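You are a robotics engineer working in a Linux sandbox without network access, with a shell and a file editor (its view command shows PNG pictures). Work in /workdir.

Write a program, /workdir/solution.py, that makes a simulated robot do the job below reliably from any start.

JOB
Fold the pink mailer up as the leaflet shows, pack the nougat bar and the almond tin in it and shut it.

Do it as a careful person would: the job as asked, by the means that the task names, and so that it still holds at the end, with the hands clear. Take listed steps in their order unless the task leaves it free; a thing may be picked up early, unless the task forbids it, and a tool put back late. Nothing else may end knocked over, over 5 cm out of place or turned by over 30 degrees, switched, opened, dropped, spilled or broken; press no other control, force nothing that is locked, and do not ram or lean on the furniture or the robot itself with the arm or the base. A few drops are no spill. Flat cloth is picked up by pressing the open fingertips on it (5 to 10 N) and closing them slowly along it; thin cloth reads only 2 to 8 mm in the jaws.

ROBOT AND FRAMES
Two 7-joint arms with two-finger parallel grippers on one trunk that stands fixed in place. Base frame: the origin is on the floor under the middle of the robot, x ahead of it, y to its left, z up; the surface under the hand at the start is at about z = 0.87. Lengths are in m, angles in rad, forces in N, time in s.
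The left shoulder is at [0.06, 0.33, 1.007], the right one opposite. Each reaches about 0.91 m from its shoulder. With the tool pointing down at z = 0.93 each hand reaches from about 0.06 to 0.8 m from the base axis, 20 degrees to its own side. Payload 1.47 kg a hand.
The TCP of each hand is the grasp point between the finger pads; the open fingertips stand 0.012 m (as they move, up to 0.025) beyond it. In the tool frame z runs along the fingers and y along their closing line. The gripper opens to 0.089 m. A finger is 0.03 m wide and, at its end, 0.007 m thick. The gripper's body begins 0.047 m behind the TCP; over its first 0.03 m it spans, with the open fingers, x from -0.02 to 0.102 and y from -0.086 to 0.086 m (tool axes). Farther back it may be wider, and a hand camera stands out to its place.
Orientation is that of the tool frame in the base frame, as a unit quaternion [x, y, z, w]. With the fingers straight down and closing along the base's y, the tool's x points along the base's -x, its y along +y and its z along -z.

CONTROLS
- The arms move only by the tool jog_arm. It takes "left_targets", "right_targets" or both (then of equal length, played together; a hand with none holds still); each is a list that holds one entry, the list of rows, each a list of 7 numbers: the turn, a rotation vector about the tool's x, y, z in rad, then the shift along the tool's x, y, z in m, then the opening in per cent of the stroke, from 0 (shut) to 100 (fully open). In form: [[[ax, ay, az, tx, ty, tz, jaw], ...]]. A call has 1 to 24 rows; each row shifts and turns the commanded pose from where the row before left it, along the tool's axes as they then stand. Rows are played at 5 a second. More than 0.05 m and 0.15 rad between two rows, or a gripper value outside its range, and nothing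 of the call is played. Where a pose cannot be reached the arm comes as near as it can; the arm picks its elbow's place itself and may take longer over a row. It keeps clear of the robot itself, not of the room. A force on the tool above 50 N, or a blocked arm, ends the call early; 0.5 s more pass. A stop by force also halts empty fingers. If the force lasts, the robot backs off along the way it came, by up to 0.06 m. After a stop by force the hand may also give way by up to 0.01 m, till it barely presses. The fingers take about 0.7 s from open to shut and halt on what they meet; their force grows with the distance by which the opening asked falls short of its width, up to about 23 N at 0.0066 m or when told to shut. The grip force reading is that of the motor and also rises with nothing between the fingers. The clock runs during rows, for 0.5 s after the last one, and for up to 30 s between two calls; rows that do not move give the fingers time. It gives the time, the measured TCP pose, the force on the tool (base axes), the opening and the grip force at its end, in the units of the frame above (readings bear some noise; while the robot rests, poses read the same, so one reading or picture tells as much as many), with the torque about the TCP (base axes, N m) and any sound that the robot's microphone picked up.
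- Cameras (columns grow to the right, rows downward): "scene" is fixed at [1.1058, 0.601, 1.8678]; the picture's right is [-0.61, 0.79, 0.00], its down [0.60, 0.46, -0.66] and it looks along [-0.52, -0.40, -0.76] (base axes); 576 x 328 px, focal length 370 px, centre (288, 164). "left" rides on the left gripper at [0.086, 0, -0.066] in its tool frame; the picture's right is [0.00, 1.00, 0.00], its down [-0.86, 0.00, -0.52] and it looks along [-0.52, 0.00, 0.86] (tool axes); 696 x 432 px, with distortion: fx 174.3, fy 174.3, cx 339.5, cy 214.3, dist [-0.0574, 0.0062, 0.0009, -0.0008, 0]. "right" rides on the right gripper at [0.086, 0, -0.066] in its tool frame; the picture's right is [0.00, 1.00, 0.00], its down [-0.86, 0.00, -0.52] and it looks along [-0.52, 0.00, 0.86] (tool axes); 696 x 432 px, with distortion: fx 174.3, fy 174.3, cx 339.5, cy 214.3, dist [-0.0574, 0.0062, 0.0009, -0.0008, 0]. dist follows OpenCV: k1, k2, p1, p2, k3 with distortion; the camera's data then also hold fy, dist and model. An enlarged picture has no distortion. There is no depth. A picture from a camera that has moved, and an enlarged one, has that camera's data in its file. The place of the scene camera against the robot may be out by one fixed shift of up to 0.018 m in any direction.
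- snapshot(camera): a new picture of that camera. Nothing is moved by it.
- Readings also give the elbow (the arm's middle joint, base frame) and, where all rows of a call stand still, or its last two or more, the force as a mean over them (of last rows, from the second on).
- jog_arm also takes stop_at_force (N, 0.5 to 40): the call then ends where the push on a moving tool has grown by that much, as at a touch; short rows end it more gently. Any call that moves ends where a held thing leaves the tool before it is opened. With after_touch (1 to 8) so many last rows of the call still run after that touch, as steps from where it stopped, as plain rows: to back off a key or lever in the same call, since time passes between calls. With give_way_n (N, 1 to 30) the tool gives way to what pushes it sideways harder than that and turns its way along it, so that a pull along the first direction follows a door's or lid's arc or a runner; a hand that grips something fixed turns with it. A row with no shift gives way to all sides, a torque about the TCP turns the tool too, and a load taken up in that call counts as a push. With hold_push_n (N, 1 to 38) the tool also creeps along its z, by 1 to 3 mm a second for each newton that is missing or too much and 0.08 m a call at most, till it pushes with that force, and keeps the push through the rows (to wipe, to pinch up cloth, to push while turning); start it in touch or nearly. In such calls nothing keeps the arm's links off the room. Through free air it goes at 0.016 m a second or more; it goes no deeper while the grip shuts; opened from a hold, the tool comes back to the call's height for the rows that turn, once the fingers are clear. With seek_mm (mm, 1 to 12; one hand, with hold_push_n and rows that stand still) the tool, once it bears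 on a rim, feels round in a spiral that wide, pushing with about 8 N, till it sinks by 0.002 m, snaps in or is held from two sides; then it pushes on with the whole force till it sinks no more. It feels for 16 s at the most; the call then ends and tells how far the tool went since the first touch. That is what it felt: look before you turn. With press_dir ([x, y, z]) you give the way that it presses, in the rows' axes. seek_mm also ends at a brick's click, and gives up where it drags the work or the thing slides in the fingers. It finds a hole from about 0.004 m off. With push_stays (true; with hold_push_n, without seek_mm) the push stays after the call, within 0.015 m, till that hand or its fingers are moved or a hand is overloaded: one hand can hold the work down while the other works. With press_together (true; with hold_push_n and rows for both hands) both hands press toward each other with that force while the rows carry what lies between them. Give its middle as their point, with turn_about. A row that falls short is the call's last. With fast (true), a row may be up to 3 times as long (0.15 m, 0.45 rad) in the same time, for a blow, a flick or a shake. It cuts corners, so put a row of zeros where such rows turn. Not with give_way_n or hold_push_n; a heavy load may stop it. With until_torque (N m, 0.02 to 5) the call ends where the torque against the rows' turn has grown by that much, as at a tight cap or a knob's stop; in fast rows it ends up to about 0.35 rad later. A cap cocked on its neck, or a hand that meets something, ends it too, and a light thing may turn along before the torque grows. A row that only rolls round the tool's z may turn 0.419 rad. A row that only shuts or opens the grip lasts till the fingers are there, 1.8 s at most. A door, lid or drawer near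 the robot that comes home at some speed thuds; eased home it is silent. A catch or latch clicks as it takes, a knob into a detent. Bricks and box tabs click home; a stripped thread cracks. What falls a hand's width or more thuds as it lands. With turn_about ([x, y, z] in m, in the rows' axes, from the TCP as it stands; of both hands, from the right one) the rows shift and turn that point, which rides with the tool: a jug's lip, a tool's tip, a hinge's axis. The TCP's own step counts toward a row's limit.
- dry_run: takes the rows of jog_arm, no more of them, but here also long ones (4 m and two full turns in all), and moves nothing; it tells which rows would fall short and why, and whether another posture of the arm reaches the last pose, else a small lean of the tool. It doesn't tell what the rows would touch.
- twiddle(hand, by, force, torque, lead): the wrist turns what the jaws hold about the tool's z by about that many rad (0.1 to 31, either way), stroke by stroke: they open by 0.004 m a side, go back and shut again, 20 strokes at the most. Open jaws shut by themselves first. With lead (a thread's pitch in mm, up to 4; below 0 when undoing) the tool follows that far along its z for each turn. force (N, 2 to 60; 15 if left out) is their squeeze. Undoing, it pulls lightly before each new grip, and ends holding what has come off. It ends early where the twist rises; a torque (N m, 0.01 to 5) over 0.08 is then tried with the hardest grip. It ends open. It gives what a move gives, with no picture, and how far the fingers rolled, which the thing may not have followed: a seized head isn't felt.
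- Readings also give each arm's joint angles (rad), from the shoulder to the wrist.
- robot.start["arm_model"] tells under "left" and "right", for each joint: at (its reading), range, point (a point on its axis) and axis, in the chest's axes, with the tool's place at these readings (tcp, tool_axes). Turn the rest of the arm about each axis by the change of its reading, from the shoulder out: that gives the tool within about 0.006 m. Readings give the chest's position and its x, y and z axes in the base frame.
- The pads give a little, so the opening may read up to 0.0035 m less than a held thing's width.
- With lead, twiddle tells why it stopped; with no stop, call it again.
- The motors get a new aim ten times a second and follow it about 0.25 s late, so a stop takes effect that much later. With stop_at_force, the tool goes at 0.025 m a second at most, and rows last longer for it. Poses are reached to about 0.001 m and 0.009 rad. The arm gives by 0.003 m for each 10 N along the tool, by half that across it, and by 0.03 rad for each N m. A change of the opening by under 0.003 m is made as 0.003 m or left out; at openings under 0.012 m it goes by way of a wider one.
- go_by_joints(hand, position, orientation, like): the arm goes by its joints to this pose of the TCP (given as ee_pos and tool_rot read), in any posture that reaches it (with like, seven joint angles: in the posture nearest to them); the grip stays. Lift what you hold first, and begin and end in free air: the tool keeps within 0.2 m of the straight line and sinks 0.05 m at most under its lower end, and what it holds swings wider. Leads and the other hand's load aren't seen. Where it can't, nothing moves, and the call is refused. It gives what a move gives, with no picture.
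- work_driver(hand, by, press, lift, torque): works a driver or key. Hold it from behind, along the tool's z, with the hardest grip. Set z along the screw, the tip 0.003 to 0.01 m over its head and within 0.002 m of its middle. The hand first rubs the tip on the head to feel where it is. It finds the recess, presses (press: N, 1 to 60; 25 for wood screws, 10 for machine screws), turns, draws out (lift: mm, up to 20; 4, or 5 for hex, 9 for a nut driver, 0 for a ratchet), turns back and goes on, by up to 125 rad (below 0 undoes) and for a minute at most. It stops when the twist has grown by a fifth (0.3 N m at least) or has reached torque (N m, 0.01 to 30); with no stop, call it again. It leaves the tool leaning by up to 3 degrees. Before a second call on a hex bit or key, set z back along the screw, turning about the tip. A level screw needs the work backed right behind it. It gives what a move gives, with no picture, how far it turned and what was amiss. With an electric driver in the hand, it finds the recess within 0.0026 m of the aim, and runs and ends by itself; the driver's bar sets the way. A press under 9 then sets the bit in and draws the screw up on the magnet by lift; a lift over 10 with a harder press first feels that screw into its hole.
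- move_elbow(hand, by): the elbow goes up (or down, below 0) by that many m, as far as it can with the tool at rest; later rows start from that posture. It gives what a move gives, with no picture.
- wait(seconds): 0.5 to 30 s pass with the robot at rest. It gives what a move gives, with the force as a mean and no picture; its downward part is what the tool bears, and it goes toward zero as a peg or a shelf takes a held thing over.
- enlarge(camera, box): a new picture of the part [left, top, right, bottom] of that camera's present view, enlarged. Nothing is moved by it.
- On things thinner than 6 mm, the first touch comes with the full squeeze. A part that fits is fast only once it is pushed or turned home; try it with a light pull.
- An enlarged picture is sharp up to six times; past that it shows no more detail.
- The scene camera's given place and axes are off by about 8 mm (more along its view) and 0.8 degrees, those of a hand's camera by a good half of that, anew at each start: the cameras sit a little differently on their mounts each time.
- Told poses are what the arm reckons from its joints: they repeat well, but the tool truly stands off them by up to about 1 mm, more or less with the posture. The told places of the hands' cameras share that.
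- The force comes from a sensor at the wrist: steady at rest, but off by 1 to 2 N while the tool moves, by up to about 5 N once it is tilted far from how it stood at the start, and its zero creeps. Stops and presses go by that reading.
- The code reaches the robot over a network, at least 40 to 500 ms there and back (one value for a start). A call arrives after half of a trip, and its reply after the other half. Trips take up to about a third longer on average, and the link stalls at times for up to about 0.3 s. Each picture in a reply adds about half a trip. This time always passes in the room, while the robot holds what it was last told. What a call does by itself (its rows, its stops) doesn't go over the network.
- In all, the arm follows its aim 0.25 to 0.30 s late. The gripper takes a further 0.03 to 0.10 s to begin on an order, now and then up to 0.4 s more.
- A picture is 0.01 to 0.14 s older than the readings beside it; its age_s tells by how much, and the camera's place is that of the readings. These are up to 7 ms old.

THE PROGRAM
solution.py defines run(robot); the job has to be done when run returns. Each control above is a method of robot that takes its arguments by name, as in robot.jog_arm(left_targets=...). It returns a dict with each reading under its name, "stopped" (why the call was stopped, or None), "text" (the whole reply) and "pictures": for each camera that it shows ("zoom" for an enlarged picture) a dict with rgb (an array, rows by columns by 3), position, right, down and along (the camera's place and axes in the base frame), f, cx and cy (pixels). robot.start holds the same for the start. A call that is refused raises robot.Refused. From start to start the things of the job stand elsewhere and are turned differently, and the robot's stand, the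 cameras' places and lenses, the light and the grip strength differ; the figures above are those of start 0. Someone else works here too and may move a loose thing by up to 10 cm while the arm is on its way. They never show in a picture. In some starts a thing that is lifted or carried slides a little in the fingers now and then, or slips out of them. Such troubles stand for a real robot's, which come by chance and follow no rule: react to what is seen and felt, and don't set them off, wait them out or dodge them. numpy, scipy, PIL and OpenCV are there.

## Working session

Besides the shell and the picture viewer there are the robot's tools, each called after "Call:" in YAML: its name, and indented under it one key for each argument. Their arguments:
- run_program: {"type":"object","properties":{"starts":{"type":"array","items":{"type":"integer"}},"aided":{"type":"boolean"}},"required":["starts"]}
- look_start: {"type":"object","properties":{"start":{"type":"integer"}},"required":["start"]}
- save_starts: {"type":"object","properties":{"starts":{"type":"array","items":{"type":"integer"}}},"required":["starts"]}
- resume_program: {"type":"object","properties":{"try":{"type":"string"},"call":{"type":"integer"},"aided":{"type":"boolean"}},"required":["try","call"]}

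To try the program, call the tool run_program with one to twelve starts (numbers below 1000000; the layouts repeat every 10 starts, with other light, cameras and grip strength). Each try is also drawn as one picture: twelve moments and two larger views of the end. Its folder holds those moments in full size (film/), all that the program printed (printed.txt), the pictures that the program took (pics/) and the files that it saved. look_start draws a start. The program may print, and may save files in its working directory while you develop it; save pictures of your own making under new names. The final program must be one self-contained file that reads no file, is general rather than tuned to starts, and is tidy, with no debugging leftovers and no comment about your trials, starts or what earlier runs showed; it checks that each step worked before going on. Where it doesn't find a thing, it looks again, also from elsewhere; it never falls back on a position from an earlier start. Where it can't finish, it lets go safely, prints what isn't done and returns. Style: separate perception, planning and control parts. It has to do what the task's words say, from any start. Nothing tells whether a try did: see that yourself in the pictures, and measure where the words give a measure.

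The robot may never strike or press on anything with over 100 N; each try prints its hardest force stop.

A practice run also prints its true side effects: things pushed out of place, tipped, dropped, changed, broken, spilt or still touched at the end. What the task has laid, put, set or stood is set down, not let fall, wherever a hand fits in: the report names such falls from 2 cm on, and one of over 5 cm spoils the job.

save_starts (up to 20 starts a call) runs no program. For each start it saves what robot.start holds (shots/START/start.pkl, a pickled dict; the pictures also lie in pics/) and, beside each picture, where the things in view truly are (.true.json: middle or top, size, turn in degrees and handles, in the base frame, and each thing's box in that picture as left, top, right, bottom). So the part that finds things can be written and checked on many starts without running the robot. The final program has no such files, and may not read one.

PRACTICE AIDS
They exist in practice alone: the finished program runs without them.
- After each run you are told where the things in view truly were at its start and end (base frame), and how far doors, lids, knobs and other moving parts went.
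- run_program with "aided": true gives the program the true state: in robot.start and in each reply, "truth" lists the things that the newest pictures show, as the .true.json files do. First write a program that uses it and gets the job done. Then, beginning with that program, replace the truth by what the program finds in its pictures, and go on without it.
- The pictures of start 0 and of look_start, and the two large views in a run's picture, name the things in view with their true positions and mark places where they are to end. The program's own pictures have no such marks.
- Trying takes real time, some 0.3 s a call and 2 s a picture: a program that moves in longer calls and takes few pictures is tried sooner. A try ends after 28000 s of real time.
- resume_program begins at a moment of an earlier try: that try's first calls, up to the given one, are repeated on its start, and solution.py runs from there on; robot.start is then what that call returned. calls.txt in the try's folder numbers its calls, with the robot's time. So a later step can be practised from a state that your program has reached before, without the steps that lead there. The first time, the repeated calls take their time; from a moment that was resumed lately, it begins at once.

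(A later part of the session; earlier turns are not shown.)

```bash
cd /workdir/dev; ls; wc -l *.py | tail -50; cat job.py
```

```text
base.py
chk.py
chk2.py
cl.py
cl2.py
ctl.py
dat.py
dbg.py
e1.py
e2.py
e3.py
ed.py
ev.py
ex.py
fl.sh
geom.py
job.py
job_040.py
job_047.py
job_051.py
job_old.py
kin.py
kk.py
lg.sh
lk.py
mg.py
mk.sh
mock.py
plan.py
r1.py
r_full.py
r_inj.py
rect.py
see.py
sm.sh
sol_054.py
t1.py
t2.py
t3.py
t4.py
t5.py
t6.py
t7.py
t8.py
vt.py
vt2.py
vt3.py
vt4.py
vt5.py
vt6.py
vt7.py
vt8.py
x1.py
x2.py
    53 chk.py
    10 chk2.py
    19 cl.py
     7 cl2.py
   158 ctl.py
    12 dat.py
    62 dbg.py
    16 e1.py
    23 e2.py
    40 e3.py
     4 ed.py
    23 ev.py
    23 ex.py
   230 geom.py
   760 job.py
   410 job_040.py
   697 job_047.py
   746 job_051.py
   318 job_old.py
    70 kin.py
    23 kk.py
    24 lk.py
    13 mg.py
    50 mock.py
   363 plan.py
    74 r1.py
     8 r_full.py
    73 r_inj.py
    17 rect.py
   434 see.py
  2072 sol_054.py
     8 t1.py
     9 t2.py
    16 t3.py
    12 t4.py
    15 t5.py
     5 t6.py
    11 t7.py
    18 t8.py
    32 vt.py
    11 vt2.py
    19 vt3.py
    10 vt4.py
    14 vt5.py
    25 vt6.py
    20 vt7.py
    10 vt8.py
    50 x1.py
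    58 x2.py
  7221 total


# ----------------------------------------------------------------------------------------
# The job
# ----------------------------------------------------------------------------------------

WALL_STATION = {'front': Pose(0.47, -0.18, TABLE_Z, np.radians(205.0)),
                'back': Pose(0.49, -0.15, TABLE_Z, np.radians(180.0))}
SIDE_STATION = {'right': Pose(0.53, -0.05, TABLE_Z, np.radians(-115.0)),
                'left': Pose(0.48, -0.07, TABLE_Z, np.radians(100.0))}
BAR_PARKING = Pose(0.64, -0.54, TABLE_Z, np.radians(-20.0))
TABLE_PART = {'left': Pose(0.60, 0.22, TABLE_Z, 0.0), 'right': Pose(0.60, -0.30, TABLE_Z, 0.0)}
LOOKOUT = {'left': (np.array([0.38, 0.14, 1.19]), tool_attitude(0.0, 30.0, 180.0), None),
           'right': (np.array([0.43, -0.38, 1.16]), tool_attitude(0.0, 30.0, 180.0), None)}
NEARER = moved(LOOKOUT['right'], [0.02, 0.11, 0.0])
FARTHER = {'left': moved(LOOKOUT['left'], [0.14, -0.02, 0.0]), 'right': moved(LOOKOUT['right'], [0.12, 0.08, 0.0])}
OVER_LEAFLET = 1.24
OTHER = {'left': 'right', 'right': 'left'}
WALL_HAND = {'front': 'left', 'back': 'right'}
TRIES = 5

Step = namedtuple('Step', 'name act done outcomes swept remedies', defaults=((), (), tuple))


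def ears_of(wall, angle):
    return {f'{side} {wall} ear': angle for side in SIDES}


def roll_of(side, outer, top, inner):
    return {side + ' outer': outer, side + ' top': top, side + ' inner': inner}


class Job:
    """The steps of the job, and what is known of the things on the table."""

    def __init__(self, robot):
        self.hands = Hands(robot)
        self.eyes = Eyes(robot, self.hands)
        self.box, self.angles = None, {}
        self.views, self.glances, self.tray_views = [], [], []
        self.locked = set()
        self.handle = None
        self.load = None

    def angle(self, crease):
        return self.angles.get(crease, 0.0)

    def lid(self):
        """The lid's angle as it would be on the back wall of the finished tray."""
        return self.angle('lid') + self.angle('back') - TRAY['back']

    def placed(self, path, frame=None):
        frame = frame or self.box
        return [(frame.point(tcp), frame.axes @ attitude, opening) for tcp, attitude, opening in path]

    def local(self, position, attitude):
        return self.box.local(position), self.box.axes.T @ attitude

    def move(self, hand, path, **options):
        return self.hands.move(hand, self.placed(path), **options)

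    def hover(self, hand, path):
        """Comes to rest in free air, and takes bearings there."""
        self.move(hand, path, dwell=1)
        self.hands.take_bearings(hand)

    def step_away(self, hand, offset, **options):
        self.hands.move(hand, [self.hands.shifted(hand, self.box.axes @ offset)], roughly=True, **options)

    def rise(self, hand):
        """A waypoint over the hand, as high as clears the box and the arm reaches."""
        position, _ = self.hands.aim[hand]
        ceiling = np.interp(np.linalg.norm((position - SHOULDER[hand])[:2]), (0.53, 0.66), (1.15, 1.02))
        return np.array([*position[:2], max(position[2], min(ceiling, position[2] + 0.12))]), None, None

    def withdraw(self, *hands):
        self.hands.move_together({hand: [self.rise(hand), LOOKOUT[hand]] for hand in hands}, dwell=1, roughly=True)
        for hand in hands:
            self.hands.take_bearings(hand)
            self.hands.go_plainly(hand, *LOOKOUT[hand][:2])

    def get_ready(self):
        """The left hand may stand over the leaflet, so it comes to its place high up."""
        high = {'right': LOOKOUT['right'][0][2], 'left': OVER_LEAFLET}
        for hand, height in high.items():
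            position, _ = self.hands.aim[hand]
            goal, attitude = np.array([*LOOKOUT[hand][0][:2], height]), LOOKOUT[hand][1]
            self.hands.move(hand, [(np.array([*position[:2], max(position[2], height)]), None, 0.0)], roughly=True)
            self.hands.go_plainly(hand, goal, attitude)
            self.hands.move(hand, [(goal, attitude, None)], roughly=True)
        self.withdraw(*HANDS)

    def let_go(self, tries=3):
        """Puts back what is carried, and brings both hands clear of the box."""
        try:
            for hand in HANDS:
                self.hands.take_bearings(hand)
            if self.load:
                self.put_back()
            self.handle = None
            for hand in ('right', 'left'):
                opening = self.hands.opening(hand)
                if not self.on_lookout(hand):
                    self.hands.move(hand, [(None, None, 0.0 if opening < 1.5 else min(opening + 18.0, STROKE))], dwell=3)
                    self.hands.back_out(hand, 70.0)
                    self.withdraw(hand)
        except Trouble:
            if tries == 1:
                raise
            self.let_go(tries - 1)

    # --- looking

    def on_lookout(self, hand):
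        return np.linalg.norm(self.hands.aim[hand][0] - LOOKOUT[hand][0]) < 0.03

    def free_hands(self):
        return [hand for hand in HANDS if self.on_lookout(hand)]

    def look_from(self, hand, waypoint, take):
        """The view that `take` gets from this waypoint; the hand then goes to its lookout."""
        self.hands.move(hand, [self.rise(hand), waypoint], dwell=2, roughly=True)
        view = take()
        self.withdraw(hand)
        return view

    def glance(self, waypoint=NEARER):
        """Withdraws the right hand by way of a further view of the box, which the next look makes use of."""
        points = outline_points(Shape(self.box, self.angles))
        self.glances.append(self.look_from('right', waypoint, lambda: self.eyes.photograph('right', points)))

    def survey(self, elsewhere=False):
        """Searches the whole table for the mailer."""
        views = [self.look_from(hand, FARTHER[hand], lambda: self.eyes.snapshot(hand)) if elsewhere else self.eyes.snapshot(hand)
                 for hand in self.free_hands()]
        middle = Shape(Pose(0.55, -0.03, TABLE_Z, self.box.yaw if self.box else 0.0), self.angles)
        self.box = search(views, middle, 240.0, np.arange(0.0, 360.0, 8.0)).box

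    def look(self, outcomes=(), swept=()):
        """Finds the mailer and its creases anew; see fit_mailer."""
        glances, self.glances = self.glances, []
        for attempt in range(TRIES):
            shape = Shape(self.box, self.angles)
            points = np.vstack([outline_points(Shape(self.box, {**self.angles, **outcome})) for outcome in [*outcomes, {}]])
            self.views = glances + [self.eyes.photograph(hand, points) for hand in self.free_hands()]
            found, glances = fit_mailer(self.views, shape, outcomes, swept, self.locked), []
            if coverage(self.views, found) < 0.5:
                self.survey(elsewhere=attempt > 0)
                continue
            self.box = found.box
            if found.box.is_near(shape.box, 25.0, 10.0):
                self.angles = found.angles
                return
        raise Trouble('the mailer is not to be seen')

    def find(self, item):
        """Where an item lies on the table: seen from its own hand, else from elsewhere."""
        hand = item.hand
        takes = [lambda camera=camera: self.eyes.snapshot(camera) for camera in (hand, OTHER[hand], 'scene')]
        takes.insert(2, lambda: self.look_from(hand, FARTHER[hand], takes[0]))
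        spot = best_sighting(item, (take() for take in takes), TABLE_PART[hand], 380.0)
        if spot is None:
            raise Trouble(f'the {item.name} is not to be seen')
        return spot

    def in_tray(self, item):
        """Where the last pictures show an item inside the box (mm, the box's frame), or None."""
        spot = best_sighting(item, self.tray_views + self.views, Pose(*self.box.point(CARD * UP), self.box.yaw), 64.0)
        place = None if spot is None else self.box.local(spot.origin)
        return place if place is not None and abs(place[1]) < 42.0 else None

    # --- the flat blank

    def stroke(self, goal):
        tracks = plan_stroke(self.box, goal)
        attitudes = {hand: reaching(hand, tracks[hand]) for hand in HANDS}

        def both(part, height):
            return {hand: [drag_stance(place, attitudes[hand], height) for place in tracks[hand][part]] for hand in HANDS}

        self.hands.move_together(both(slice(1), 90.0), roughly=True)
        self.hands.move_together(both(slice(1), 12.0), dwell=1)
        self.hands.move_together(both(slice(1), -7.0), speed=0.035)
        self.hands.move_together(both(slice(1, None), -7.0), speed=0.06, dwell=1)
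        self.withdraw(*HANDS)

    def at_wall_station(self, wall='front'):
        return self.box.is_near(WALL_STATION[wall], 14.0, 5.0)

    def to_wall_station(self, wall='front'):
        for _ in range(12):
            if self.at_wall_station(wall):
                return
            if self.angle('front') > 60.0:
                self.take_handle('right')
                self.carry(WALL_STATION[wall])
                self.drop_handle()
            else:
                self.stroke(WALL_STATION[wall])
            self.look()
        raise Trouble('the blank does not follow the fingers')

    def measure_blank(self):
        """Learns from views of the flat blank how the cameras sit on the hands."""
        views, shape = [], Shape(self.box, self.angles)
        for hand in HANDS:
            views.append(self.eyes.photograph(hand, outline_points(shape)))
            for roll in (-75.0, 75.0):
                self.hands.move(hand, [viewpoint(hand, self.box.point(30.0 * LIDWARD), roll)], spin=0.74, dwell=2, roughly=True)
                views.append(self.eyes.photograph(hand, outline_points(shape)))
            self.withdraw(hand)
        shape, errors = calibrate(views, shape)
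        if min(agreement([view], shape, 3.0)[1] for view in views) < 0.4:
            raise Trouble('the views of the blank disagree')
        self.eyes.errors.update(errors)

    def calibrated(self):
        return self.eyes.errors['left'].any()

    # --- the long walls

    def hold_down(self, hand, contact):
        self.hover(hand, [moved(contact, 90.0 * UP), moved(contact, 70.0 * UP)])
        self.move(hand, [moved(contact, -5.0 * UP)], stop_at_force=5.0)
        if self.local(*self.hands.pose(hand))[0][2] > contact[0][2] + 8.0:
            raise Trouble(f'something is in the way of the {hand} hand')
        self.hands.push(hand, [STAY], -UP, 32.0, dwell=6, push_stays=True)
        planned = self.box
        self.look()
        if not self.box.is_near(planned, 12.0, 5.0):
            raise Trouble('the mailer has been moved')

    def pry(self, wall):
        """Presses a pad against a free edge, and lifts it off the table by friction."""
        hand, start = WALL_HAND[wall], pry_stance(wall, 0.0, 8.0)
        inward = self.box.axes @ LIDWARD * -WALLS[wall]
        self.hover(hand, [moved(start, 80.0 * UP), moved(start, 30.0 * UP)])
        self.move(hand, [moved(start, 8.0 * UP)], speed=0.1)
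        self.move(hand, [moved(start, -6.0 * UP)], stop_at_force=4.0)
        self.hands.push(hand, [self.hands.shifted(hand, -0.5 * UP)], inward, 14.0, dwell=11)
        slip = self.hands.aim[hand][0] - self.box.point(pry_stance(wall, 0.0)[0])
        arc = self.placed([pry_stance(wall, angle) for angle in steps(0.0, 38.0, 2.0)])
        self.hands.push(hand, [moved(waypoint, slip) for waypoint in arc], inward, 14.0, dwell=4)
        self.hands.ease_off(hand, -25.0 * inward)
        self.withdraw(hand)

    def scoop(self, wall, path, **options):
        outside = scoop_stance(wall, 0.0, -12.0)
        self.hover(WALL_HAND[wall], [moved(outside, 90.0 * UP), moved(outside, 30.0 * UP)])
        self.move(WALL_HAND[wall], [outside], speed=0.1)
        self.move(WALL_HAND[wall], [scoop_stance(wall, 0.0, 3.0)] + path, **options)

    def overfold_wall(self, wall, begin, end):
        """Card springs back, so the wall is held well past upright; the arm's give is made up for."""
        hand, aim = WALL_HAND[wall], end
        self.move(hand, [wall_stance(wall, angle, 46.0) for angle in steps(begin, end, 6.0)], speed=0.06, dwell=4)
        for _ in range(3):
            missing = end - pushed_to(wall, {}, *self.local(*self.hands.pose(hand)))
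            if missing < 1.0:
                break
            aim = min(aim + 1.3 * missing, end + 22.0)
            self.move(hand, [wall_stance(wall, aim, 46.0)], speed=0.02, dwell=4)
        self.hands.rest(CREASE_S)
        self.move(hand, [wall_stance(wall, angle, 46.0) for angle in steps(aim, 66.0, 8.0)], speed=0.08)
        self.step_away(hand, 40.0 * WALLS[wall] * LIDWARD + 40.0 * UP)
        self.hands.ease_off(OTHER[hand], 90.0 * UP)
        self.withdraw(*HANDS)

    def raise_front_wall(self):
        self.to_wall_station()
        self.hold_down('right', floor_stance('front'))
        if self.angle('front') < 8.0:
            self.pry('front')
            self.look([{'front': 15.0}], ['front'])
        if self.angle('front') < 8.0:
            raise Trouble('the front wall has not come off the table')
        if self.angle('front') < 30.0:
            self.scoop('front', [scoop_stance('front', angle, 20.0) for angle in steps(10.0, 70.0, 15.0)], speed=0.05, dwell=14)
            self.step_away('left', -35.0 * LIDWARD + 25.0 * UP, speed=0.08)
        under = wall_stance('front', 28.0, 50.0)
        self.move('left', [moved(under, -30.0 * LIDWARD + 30.0 * UP), moved(under, -30.0 * LIDWARD)], speed=0.08, dwell=1)
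        self.move('left', [under], speed=0.06)
        self.overfold_wall('front', 28.0, 147.0)

    def raise_back_wall(self):
        self.to_wall_station('back')
        if self.angle('tuck') < 8.0:
            self.hold_down('left', lid_stance())
            self.pry('back')
            self.hands.ease_off('left', 90.0 * UP)
            self.angles['tuck'] = 19.0
        self.hold_down('left', floor_stance('back'))
< truncated lines 399-574 >
...present('left')
        if self.handle:
            self.drop_handle()
            self.look()

    # --- the bar and the tin

    def look_closely(self, item, spot):
        """The frame in which to take an item, as its hand sees it from just above."""
        hand = item.hand
        for offset in PEEKS:
            expected = grip_frame(item, spot)
            self.hands.move(hand, self.placed([moved(grip_stance(item.width + 26.0, 100.0), offset)], expected), dwell=2, roughly=True)
            self.hands.take_bearings(hand)
            around = expected.point([[x, y, item.height] for x in (-90.0, 90.0) for y in (-90.0, 90.0)])
            takes = (lambda: self.eyes.photograph(hand, around), lambda: self.eyes.snapshot(hand))
            seen = best_sighting(item, (take() for take in takes), expected, 130.0)
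            if seen:
                spot = grip_frame(item, seen)
                if spot.is_near(expected, 25.0, 20.0):
                    return spot
        raise Trouble(f'the {item.name} is not where it was seen')

    def pick(self, item):
        """Takes an item by its middle: it has to show there in the fingers, or to have lain still since the try before."""
        hand, wide = item.hand, item.width + 26.0
        spot, before = self.find(item), None
        for _ in range(TRIES):
            spot = self.look_closely(item, spot)
            self.hands.move(hand, self.placed([grip_stance(wide, 35.0)], spot), speed=0.1)
            self.hands.feel_way(hand, self.placed([grip_stance(wide)], spot))
            self.hands.move(hand, self.placed([grip_stance(item.width + gap) for gap in (8.0, -4.0)], spot), dwell=3)
            seen = best_sighting(item, [self.eyes.snapshot(hand)], spot, 70.0) or before
            if self.grips(item) and seen and np.linalg.norm(spot.local(seen.origin)) < item.length / 7.0:
                self.load = item, spot
                return
            self.hands.move(hand, self.placed([grip_stance(wide)], spot), dwell=3)
            self.hands.move(hand, self.placed([grip_stance(wide, 50.0)], spot), speed=0.1)
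            before = spot
        raise Trouble(f'the {item.name} does not come between the fingers')

    def grips(self, item):
        return abs(self.hands.opening(item.hand) - item.width) < 2.6

    def carry_item(self, path):
        item, _ = self.load
        self.hands.move(item.hand, path, speed=0.15, dwell=1, carrying=True)
        if not self.grips(item):
            raise Trouble(f'the {item.name} has slipped out of the fingers')

    def set_down(self, spot):
        """Lowers the load till it bears, and lets it go unless it has come down on something else."""
        item, _ = self.load
        self.hands.move(item.hand, self.placed([holding_stance(item, -3.0)], spot), stop_at_force=4.0, carrying=True)
        height = spot.local(self.hands.pose(item.hand)[0])[2] - holding_stance(item, 0.0)[0][2]
        if height > 14.0:
            raise Trouble(f'the {item.name} has come down on something')
        self.hands.move(item.hand, self.placed([grip_stance(item.width + 8.0, max(height, 0.0) + 0.5)], spot), dwell=3)
        self.load = None
        self.hands.move(item.hand, self.placed([grip_stance(item.width + 8.0, 75.0)], spot), speed=0.08, dwell=1)

    def put_back(self):
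        item, spot = self.load
        if self.grips(item):
            top = self.rise(item.hand)
            over = self.placed([holding_stance(item, spot.local(top[0])[2] - holding_stance(item, 0.0)[0][2])], spot)
            self.hands.move(item.hand, [top] + over + self.placed([holding_stance(item, 25.0)], spot), speed=0.12, roughly=True)
            self.set_down(spot)
        self.load = None

    def park_bar(self):
        """The blank needs the room where the bar lies."""
        self.pick(BAR)
        self.carry_item([self.hands.shifted('right', 20.0 * UP)] + self.placed([holding_stance(BAR, 20.0)], BAR_PARKING))
        self.set_down(BAR_PARKING)
        self.withdraw('right')

    def bar_parked(self):
        return np.linalg.norm(self.find(BAR).origin - BAR_PARKING.origin) < 0.04

    def put_in(self, item):
        """Carries an item low over the table, round the leaflet, to the side of the box, and lifts it in there."""
        self.lean_lid_back()
        self.set_box_down()
        self.pick(item)
        y, camera = SET_PLACE[item]
        way = [self.placed([holding_stance(item, 20.0)], Pose(*self.box.point(point), self.box.yaw + np.radians(camera)))[0]
               for point in WAY_IN[item]]
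        self.carry_item([self.hands.shifted(item.hand, 20.0 * UP)] + way)
        planned = self.box
        self.look()
        if not self.box.is_near(planned, 20.0, 8.0):
            raise Trouble('the box has been moved')
        spot = Pose(*self.box.point([0.0, y, CARD]), self.box.yaw + np.radians(camera))
        over, = self.placed([holding_stance(item, 85.0)], spot)
        self.carry_item([self.hands.shifted(item.hand, 70.0 * UP), moved(over, -50.0 * MM * self.box.axes @ LIDWARD), over])
        self.hands.take_bearings(item.hand)
        self.set_down(spot)
        self.glance_in(item.hand)

    def glance_in(self, hand):
        corners = [[x, y, z] for x in (-HALF_X, HALF_X) for y in (-HALF_Y, HALF_Y) for z in (0.0, RIM)]
        self.tray_views = [self.eyes.photograph(hand, self.box.point(corners))]
        self.withdraw(hand)

    def bar_in_front(self):
        place = self.in_tray(BAR)
        return place is not None and place[1] < BAR_Y + 5.0

    def draw_bar(self):
        """With one pad outside the front wall, the other draws the bar toward it: that makes room for the tin."""
        place = self.in_tray(BAR)
        wide = min((SET_PLACE[BAR][0] if place is None else place[1]) + BAR.width / 2.0 + 9.0, 27.0)
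        narrow = BAR_Y + BAR.width / 2.0
        self.hover('right', [moved(drawing_stance(wide, 90.0), -60.0 * ALONG - 30.0 * LIDWARD), drawing_stance(wide, 70.0)])
        self.hands.feel_way('right', self.placed([drawing_stance(wide)]))
        self.move('right', [drawing_stance(y) for y in steps(wide, narrow, 4.0)], dwell=2)
        self.move('right', [drawing_stance(narrow + 6.0)], dwell=1)
        self.move('right', [drawing_stance(narrow + 6.0, 90.0)], speed=0.08, dwell=1)
        self.glance_in('right')

    # --- the lid

    def pin(self):
        """The left hand holds the box down by a side wall."""
        if self.on_lookout('left'):
            self.set_box_down()
            contact, planned = pin_stance(), self.box
            inward = -np.cos(np.radians(11.0)) * UP - np.sin(np.radians(11.0)) * ALONG
            self.hover('left', [moved(contact, -70.0 * inward - 40.0 * LIDWARD), moved(contact, -25.0 * inward)])
            self.look()
            if not self.box.is_near(planned, 8.0, 3.0):
                raise Trouble('the box has been moved')
            self.move('left', [moved(contact, -3.0 * inward)], speed=0.05)
            self.hands.push('left', [STAY], self.box.axes @ inward, 22.0, dwell=10, push_stays=True)
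            self.look()

    def unpin(self):
        self.hands.ease_off('left', 60.0 * UP)
        self.withdraw(*HANDS)

    def lid_is_back(self):
        return self.lid() < -10.0

    def lean_lid_back(self):
        """Opens the lid wide again if it has come to stand in the way."""
        if self.lid_is_back():
            return
        self.pin()
        tuck, ahead = self.angle('tuck'), min(self.lid() + 25.0, 85.0)
        outside = moved(lifting_stance(ahead, tuck), -60.0 * ALONG)
        self.hover('right', [moved(outside, -40.0 * ALONG + 60.0 * UP), outside])
        self.move('right', [lifting_stance(angle, tuck) for angle in [ahead, *steps(ahead, -58.0, 8.0)]], speed=0.08, dwell=1)
        self.hands.rest(CREASE_S)
        self.move('right', [lifting_stance(angle, tuck) for angle in steps(-58.0, -16.0, 8.0)], speed=0.08)
        self.step_away('right', -70.0 * ALONG)
        self.unpin()
        self.look([{'lid': -30.0}])
        if not self.lid_is_back():
            raise Trouble('the lid does not stay open')

    def crease_tuck(self):
        self.lean_lid_back()
        self.pin()
        lid, tuck = self.lid(), self.angle('tuck')
        self.hover('right', [moved(tuck_stance(lid, tuck, 60.0, -30.0), -100.0 * ALONG), tuck_stance(lid, tuck, 60.0, -30.0)])
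        self.move('right', [tuck_stance(lid, tuck, 60.0)], speed=0.08)
        self.move('right', [tuck_stance(lid, tuck, opening) for opening in (45.0, 30.0, 16.0, 0.0)], dwell=3)
        if self.hands.opening('right') < 1.2:
            raise Trouble('the tuck flap is not between the fingers')
        path = [tuck_stance(np.interp(angle, (tuck, 116.0), (lid, -62.0)), angle, 0.0) for angle in steps(tuck, 116.0, 8.0)]
        self.move('right', path, speed=0.06, dwell=1)
        self.hands.rest(CREASE_S)
        path = [tuck_stance(np.interp(angle, (68.0, 116.0), (-40.0, -62.0)), angle, 0.0) for angle in steps(116.0, 68.0, 8.0)]
        self.move('right', path, speed=0.06)
        self.move('right', [tuck_stance(-40.0, 68.0, 50.0)], dwell=3)
        self.move('right', [tuck_stance(-40.0, 68.0, 50.0, -25.0)], speed=0.08)
        self.withdraw('right')

    def swing_lid(self):
        """Creases the lid forward, so that it stands over the box by itself."""
        self.lean_lid_back()
        self.pin()
        start = swinging_stance(-56.0)
        self.hover('right', [moved(start, 70.0 * UP - 70.0 * ALONG), moved(start, 70.0 * UP)])
        self.move('right', [start], speed=0.1)
        self.move('right', [swinging_stance(angle) for angle in steps(-56.0, 58.0, 8.0)], speed=0.08, dwell=1)
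        self.hands.rest(CREASE_S)
        self.move('right', [swinging_stance(angle) for angle in steps(58.0, 0.0, 8.0)], speed=0.08)
        self.step_away('right', 40.0 * UP + 20.0 * LIDWARD)
        self.withdraw('right')

    def shut(self):
        """One finger brings the lid down while the other bends the flap in behind the front wall."""
        self.pin()
        start = straddling_stance(0.0)
        self.hover('right', [moved(start, 50.0 * UP - 70.0 * ALONG), moved(start, 50.0 * UP)])
        self.move('right', [start], speed=0.08)
        self.move('right', [straddling_stance(angle) for angle in steps(0.0, 45.0, 8.0)], speed=0.06, dwell=1)
        self.move('right', [tucking_stance(*angles) for angles in TUCKING], speed=0.025, spin=0.25, dwell=1)
        self.move('right', [tucking_stance(*angles) for angles in ENTERING], speed=0.025, spin=0.25, dwell=1)
        self.move('right', [closing_stance(*entry) for entry in RELEASING], speed=0.025, spin=0.3, dwell=1)
        self.move('right', [closing_stance(angle, 0.0, 64.0) for angle in (82.0, 88.0, 95.0)], speed=0.03, dwell=6)
        self.hands.ease_off('right', 60.0 * UP)
        self.unpin()
        self.hands.rest(3.0)
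        self.glance(*self.placed([front_viewpoint()]))

    def is_shut(self):
        return self.lid() > 84.0 and self.angle('tuck') > 80.0 and coverage(self.views, Shape(self.box, self.angles)) > WELL_COVERED

    # --- the order of work

    def programme(self):
        """The leaflet's steps. `outcomes` are the angles at which a step may leave the creases."""
        def bent(crease, least):
            return lambda: self.angle(crease) > least

        def ears(side):
            names = [f'{side} {wall} ear' for wall in WALLS]
            return Step(f'fold in the {side} ears', lambda: self.fold_ears(side), lambda: not self.open_ears(side),
                        [{'back': 83.0, **dict.fromkeys(names, 92.0)}], names)

        def roll(side):
            return Step(f'roll in and lock the {side} side wall', lambda: self.roll_side(side), lambda: side + ' top' in self.locked,
                        [roll_of(side, 90.0, 90.0, 90.0), roll_of(side, 52.0, 52.0, 66.0)])

        def wing(side):
            name = side + ' wing'
            return Step(f'fold in the {name}', lambda: self.fold_wing(side), bent(name, 86.0), [{name: 94.0}, {name: 55.0}], [name])

        def pack(item):
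            return Step(f'pack the {item.name}', lambda: self.put_in(item), lambda: self.in_tray(item) is not None)

        def caught_wings():
            return [wing('right'), wing('left')] if -15.0 < self.lid() < 15.0 else []

        swing = Step('swing the lid forward', self.swing_lid, lambda: 15.0 < self.lid() < 40.0,
                     [{'lid': 25.0}, {'lid': 0.0}], remedies=caught_wings)
        return [
            Step('move the bar aside', self.park_bar, self.bar_parked),
            Step('slide the blank within reach', self.to_wall_station, self.at_wall_station),
            Step('measure the blank', self.measure_blank, self.calibrated),
            Step('raise the front wall', self.raise_front_wall, bent('front', 76.0),
                 [{'front': 86.0, **ears_of('front', -11.0)}], ['front']),
            Step('raise the back wall', self.raise_back_wall, bent('back', 78.0),
                 [{'back': 88.0, 'lid': -33.0, **ears_of('back', -34.0)}, {'back': 30.0, 'lid': -5.0}, {'tuck': 0.0}], ['back']),
            ears('right'), ears('left'), roll('left'), roll('right'), wing('right'), wing('left'),
            pack(BAR), Step('draw the bar to the front wall', self.draw_bar, self.bar_in_front), pack(TIN),
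            Step('crease the tuck flap', self.crease_tuck, bent('tuck', 52.0), [{'lid': -33.0, 'tuck': 67.0}], ['tuck']),
            swing,
            Step('shut the lid', self.shut, self.is_shut,
                 [{'lid': 91.0, 'tuck': 89.0}, {'lid': 50.0, 'tuck': 56.0}, {'lid': 80.0, 'tuck': 55.0}], ['lid'],
                 remedies=lambda: [] if swing.done() else [swing]),
        ]

    def achieve(self, step):
        """Does a step till a look shows that it is done. After a failure both hands draw back for a better look."""
        for _ in range(TRIES):
            try:
                step.act()
                self.look(step.outcomes, step.swept)
                if step.done():
                    return
            except Trouble as trouble:
                print(f'{step.name}: {trouble}')
                self.glances, self.tray_views = [], []
            self.let_go()
            self.look(step.outcomes, step.swept)
            if step.done():
                return
            for remedy in step.remedies():
                self.achieve(remedy)
        raise Trouble(f'{TRIES} tries have failed')

    def work(self):
        programme = self.programme()
        try:
            self.get_ready()
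            self.survey()
            self.look()
            while programme:
                self.achieve(programme[0])
                programme.pop(0)
            print('The mailer is folded, packed and shut.')
        except Trouble as trouble:
            print(f'Stopped: {trouble}. Not done: ' + '; '.join(step.name for step in programme) + '.')
            with suppress(Trouble):
                self.let_go()


def run(robot):
    Job(robot).work()
```

```bash
cd /workdir/dev; sed -n 262,450p job.py
```

```text
            self.move(hand, [wall_stance(wall, aim, 46.0)], speed=0.02, dwell=4)
        self.hands.rest(CREASE_S)
        self.move(hand, [wall_stance(wall, angle, 46.0) for angle in steps(aim, 66.0, 8.0)], speed=0.08)
        self.step_away(hand, 40.0 * WALLS[wall] * LIDWARD + 40.0 * UP)
        self.hands.ease_off(OTHER[hand], 90.0 * UP)
        self.withdraw(*HANDS)

    def raise_front_wall(self):
        self.to_wall_station()
        self.hold_down('right', floor_stance('front'))
        if self.angle('front') < 8.0:
            self.pry('front')
            self.look([{'front': 15.0}], ['front'])
        if self.angle('front') < 8.0:
            raise Trouble('the front wall has not come off the table')
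        if self.angle('front') < 30.0:
            self.scoop('front', [scoop_stance('front', angle, 20.0) for angle in steps(10.0, 70.0, 15.0)], speed=0.05, dwell=14)
            self.step_away('left', -35.0 * LIDWARD + 25.0 * UP, speed=0.08)
        under = wall_stance('front', 28.0, 50.0)
        self.move('left', [moved(under, -30.0 * LIDWARD + 30.0 * UP), moved(under, -30.0 * LIDWARD)], speed=0.08, dwell=1)
        self.move('left', [under], speed=0.06)
        self.overfold_wall('front', 28.0, 147.0)

    def raise_back_wall(self):
        self.to_wall_station('back')
        if self.angle('tuck') < 8.0:
            self.hold_down('left', lid_stance())
            self.pry('back')
            self.hands.ease_off('left', 90.0 * UP)
            self.angles['tuck'] = 19.0
        self.hold_down('left', floor_stance('back'))
        if self.angle('back') < 20.0:
            self.scoop('back', [scoop_stance('back', angle, 22.0) for angle in steps(0.0, 55.0, 5.0)], speed=0.08, dwell=8)
            self.step_away('right', 110.0 * LIDWARD + 10.0 * UP, speed=0.08)
        under = wall_stance('back', 14.0, 200.0)
        self.move('right', [moved(under, 60.0 * LIDWARD + 60.0 * UP), moved(under, 60.0 * LIDWARD)], speed=0.12, dwell=1)
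        self.move('right', [under], speed=0.08)
        self.move('right', [wall_stance('back', angle, 200.0) for angle in steps(14.0, 90.0, 6.0)], speed=0.1)
        self.move('right', [wall_stance('back', 92.0, 46.0)], speed=0.1, dwell=1)
        self.overfold_wall('back', 92.0, 152.0)

    # --- the left hand turns and holds the box by its front wall

    def take_handle(self, side):
        """Takes the end of the wall that leaves this side free, or the other if the wrist cannot turn so far."""
        camera = twist_of(self.box.axes @ handle_stance(side, 0.0)[1])
        if abs(wrap(camera - bearing_of('left', self.box.origin))) > np.radians(155.0):
            side = OTHER[side]
        astride = handle_stance(side, 30.0)
        self.hover('left', [moved(astride, 90.0 * UP), moved(astride, 50.0 * UP)])
        self.hands.feel_way('left', self.placed([astride]))
        self.move('left', [handle_stance(side, opening) for opening in (22.0, 14.0, 8.0, 0.0)], dwell=2)
        self.handle = side
        self.check_handle()

    def check_handle(self):
        if not 1.2 < self.hands.opening('left') < 5.0:
            raise Trouble('the front wall is not between the fingers')

    def held(self, opening=0.0):
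        """The left hand's waypoint on the handle as it truly lies in the fingers."""
        tcp, attitude = self.local(*self.hands.aim['left'])
        return np.array([*tcp[:2], handle_stance(self.handle, opening)[0][2]]), attitude, opening

    def drop_handle(self):
        astride = self.held(24.0)
        self.move('left', [astride], dwell=2)
        self.move('left', [moved(astride, 100.0 * UP)], speed=0.12, roughly=True)
        self.handle = None
        self.withdraw('left')

    def carry(self, goal):
        held, bearing = self.held(), bearing_of('left', goal.origin)
        camera = twist_of(self.box.axes @ held[1])
        turn_by = wrap(camera + goal.yaw - self.box.yaw - bearing) - wrap(camera - bearing)
        path = [self.placed([moved(held, 3.0 * UP)], between(self.box, goal, turn_by, part))[0] for part in np.linspace(0.0, 1.0, 13)]
        try:
            self.hands.move('left', path + self.placed([held], goal), speed=0.12, dwell=1, carrying=True)
        finally:
            self.box = carried(held, *self.hands.aim['left'])
        self.check_handle()

    def present(self, side):
        """Brings this side of the box round to the right hand, and holds the box by its other end."""
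        station = SIDE_STATION[side]
        for _ in range(TRIES):
            if self.handle is None:
                self.take_handle(side)
            if not self.box.is_near(station, 10.0, 4.0):
                self.carry(station)
            if self.handle == side:
                self.look()
                grip = self.held()[0] - handle_stance(side, 0.0)[0]
                if np.linalg.norm(grip) < 10.0 and self.box.is_near(station, 15.0, 6.0):
                    return
            self.drop_handle()
            self.look()
        raise Trouble('the box does not stay in the fingers')

    # --- ears, side walls and wings

    def fold_ear(self, side, wall):
        start = ear_stance(side, wall, 0.0, 48.0 if wall == 'back' else 28.0)
        outside = moved(start, 40.0 * SIDES[side] * ALONG)
        self.hover('right', [moved(outside, 70.0 * UP), outside])
        self.move('right', [start], speed=0.15)
        self.move('right', [ear_stance(side, wall, angle) for angle in steps(-10.0, 162.0, 10.0)], speed=0.06, dwell=2)
        self.hands.rest(CREASE_S)
        self.move('right', [ear_stance(side, wall, angle) for angle in steps(162.0, 75.0, 10.0)], speed=0.08)
        self.step_away('right', 60.0 * SIDES[side] * ALONG + 60.0 * UP)

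    def open_ears(self, side):
        return [wall for wall in ('back', 'front') if self.angle(f'{side} {wall} ear') < 76.0]

    def fold_ears(self, side):
        self.present(side)
        for wall in self.open_ears(side):
            self.fold_ear(side, wall)
        self.glance()

    def right_back_wall(self, side):
        """Folding its ears makes the back wall lean back; a push on the lid's wing rights it."""
        start = nudge_stance(side, 75.0)
        outside = moved(start, 60.0 * SIDES[side] * ALONG)
        self.move('right', [moved(outside, -90.0 * LIDWARD + 20.0 * UP), outside, start], speed=0.12)
        self.move('right', [nudge_stance(side, lean) for lean in steps(75.0, 14.0, 10.0)], speed=0.08, dwell=6)
        self.move('right', [nudge_stance(side, lean) for lean in steps(14.0, 50.0, 10.0)], speed=0.06)
        self.step_away('right', 70.0 * SIDES[side] * ALONG)
        self.angles['back'] = TRAY['back']

    def raise_side(self, side, held):
        """The left hand tilts the box for the right one to get under the side piece and lay it over the ears."""
        self.move('left', [tilted(held, side, 7.5)], speed=0.06, carrying=True)
        under = chain_stance(side, 16.0)
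        outside = moved(under, 45.0 * SIDES[side] * ALONG)
        self.hover('right', [moved(outside, 90.0 * UP), outside])
        self.move('right', [under], speed=0.06)
        self.check_handle()
        self.move('left', [moved(held, -3.0 * UP)], speed=0.05, dwell=2)
        self.move('right', [chain_stance(side, angle) for angle in steps(16.0, 90.0, 8.0)], speed=0.08)
        self.move('right', [roll_stance(side, *entry) for entry in ROLL_OVER], speed=0.04, dwell=4)

    def squeeze_roll(self, side):
        """The tabs scrape over the floor on the last stretch; rocking the jaws outward lifts them."""
        for height, leans in ((30.0, (-1.0, 3.0, 7.0)), (25.0, (-1.0, 3.0, 7.0, 11.0)), (33.0, (-1.0, 5.0, 11.0)), (25.0, (-1.0,))):
            self.move('right', [astride_roll(side, height, 22.0, -4.0)], speed=0.03)
            for lean in leans:
                self.move('right', [astride_roll(side, height + 1.0, 0.0, lean)], speed=0.02, spin=0.08, dwell=2)
                if self.hands.opening('right') < 7.0:
                    raise Trouble(f'the {side} side wall is not between the fingers')
                if self.hands.opening('right') < 11.0:
                    self.move('right', [astride_roll(side, height + 1.0, 0.0)], spin=0.15)
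                    return
        raise Trouble(f'the {side} inner wall does not go in')

    def lock_roll(self, side):
        """The squeezing jaws draw the tabs down into their slots, and a push from above seats them."""
        clicks = self.hands.clicks
        for newtons, rows in ((30.0, 8), (38.0, 4), (38.0, 6)):
            if self.hands.clicks == clicks:
                self.hands.push('right', [STAY], -UP, newtons, dwell=rows)
        self.hands.move('right', [(None, None, 30.0)], dwell=4)
        self.hands.ease_off('right', 20.0 * UP)
        top = roll_top_stance(side)
        self.move('right', [astride_roll(side, 85.0, 30.0), moved(top, 20.0 * UP)], speed=0.1, dwell=3)
        self.move('right', [moved(top, 4.0 * UP)], speed=0.05)
        self.hands.push('right', [STAY], -UP, 28.0, dwell=14)
        self.hands.ease_off('right', 40.0 * UP)
        if self.hands.clicks > clicks:
            self.angles.update({name: angle for name, angle in TRAY.items() if side in name or name in WALLS})
            self.locked |= {name for name in TRAY if side in name or name in WALLS}

    def roll_side(self, side):
        self.present(side)
        held = self.held()
        if self.angle(side + ' outer') < 30.0:
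            if not self.locked:
                self.right_back_wall(side)
            self.raise_side(side, held)
        else:
            self.move('left', [moved(held, -3.0 * UP)], speed=0.05)
            self.hover('right', [moved(roll_stance(side, *ROLL_AGAIN[0]), 60.0 * UP)])
            self.move('right', [roll_stance(side, *entry) for entry in ROLL_AGAIN], speed=0.04, dwell=2)
        self.move('right', [roll_stance(side, *entry) for entry in ROLL_IN], speed=0.025)
        self.squeeze_roll(side)
        self.lock_roll(side)
        self.move('left', [held], dwell=1)
        self.glance()
```

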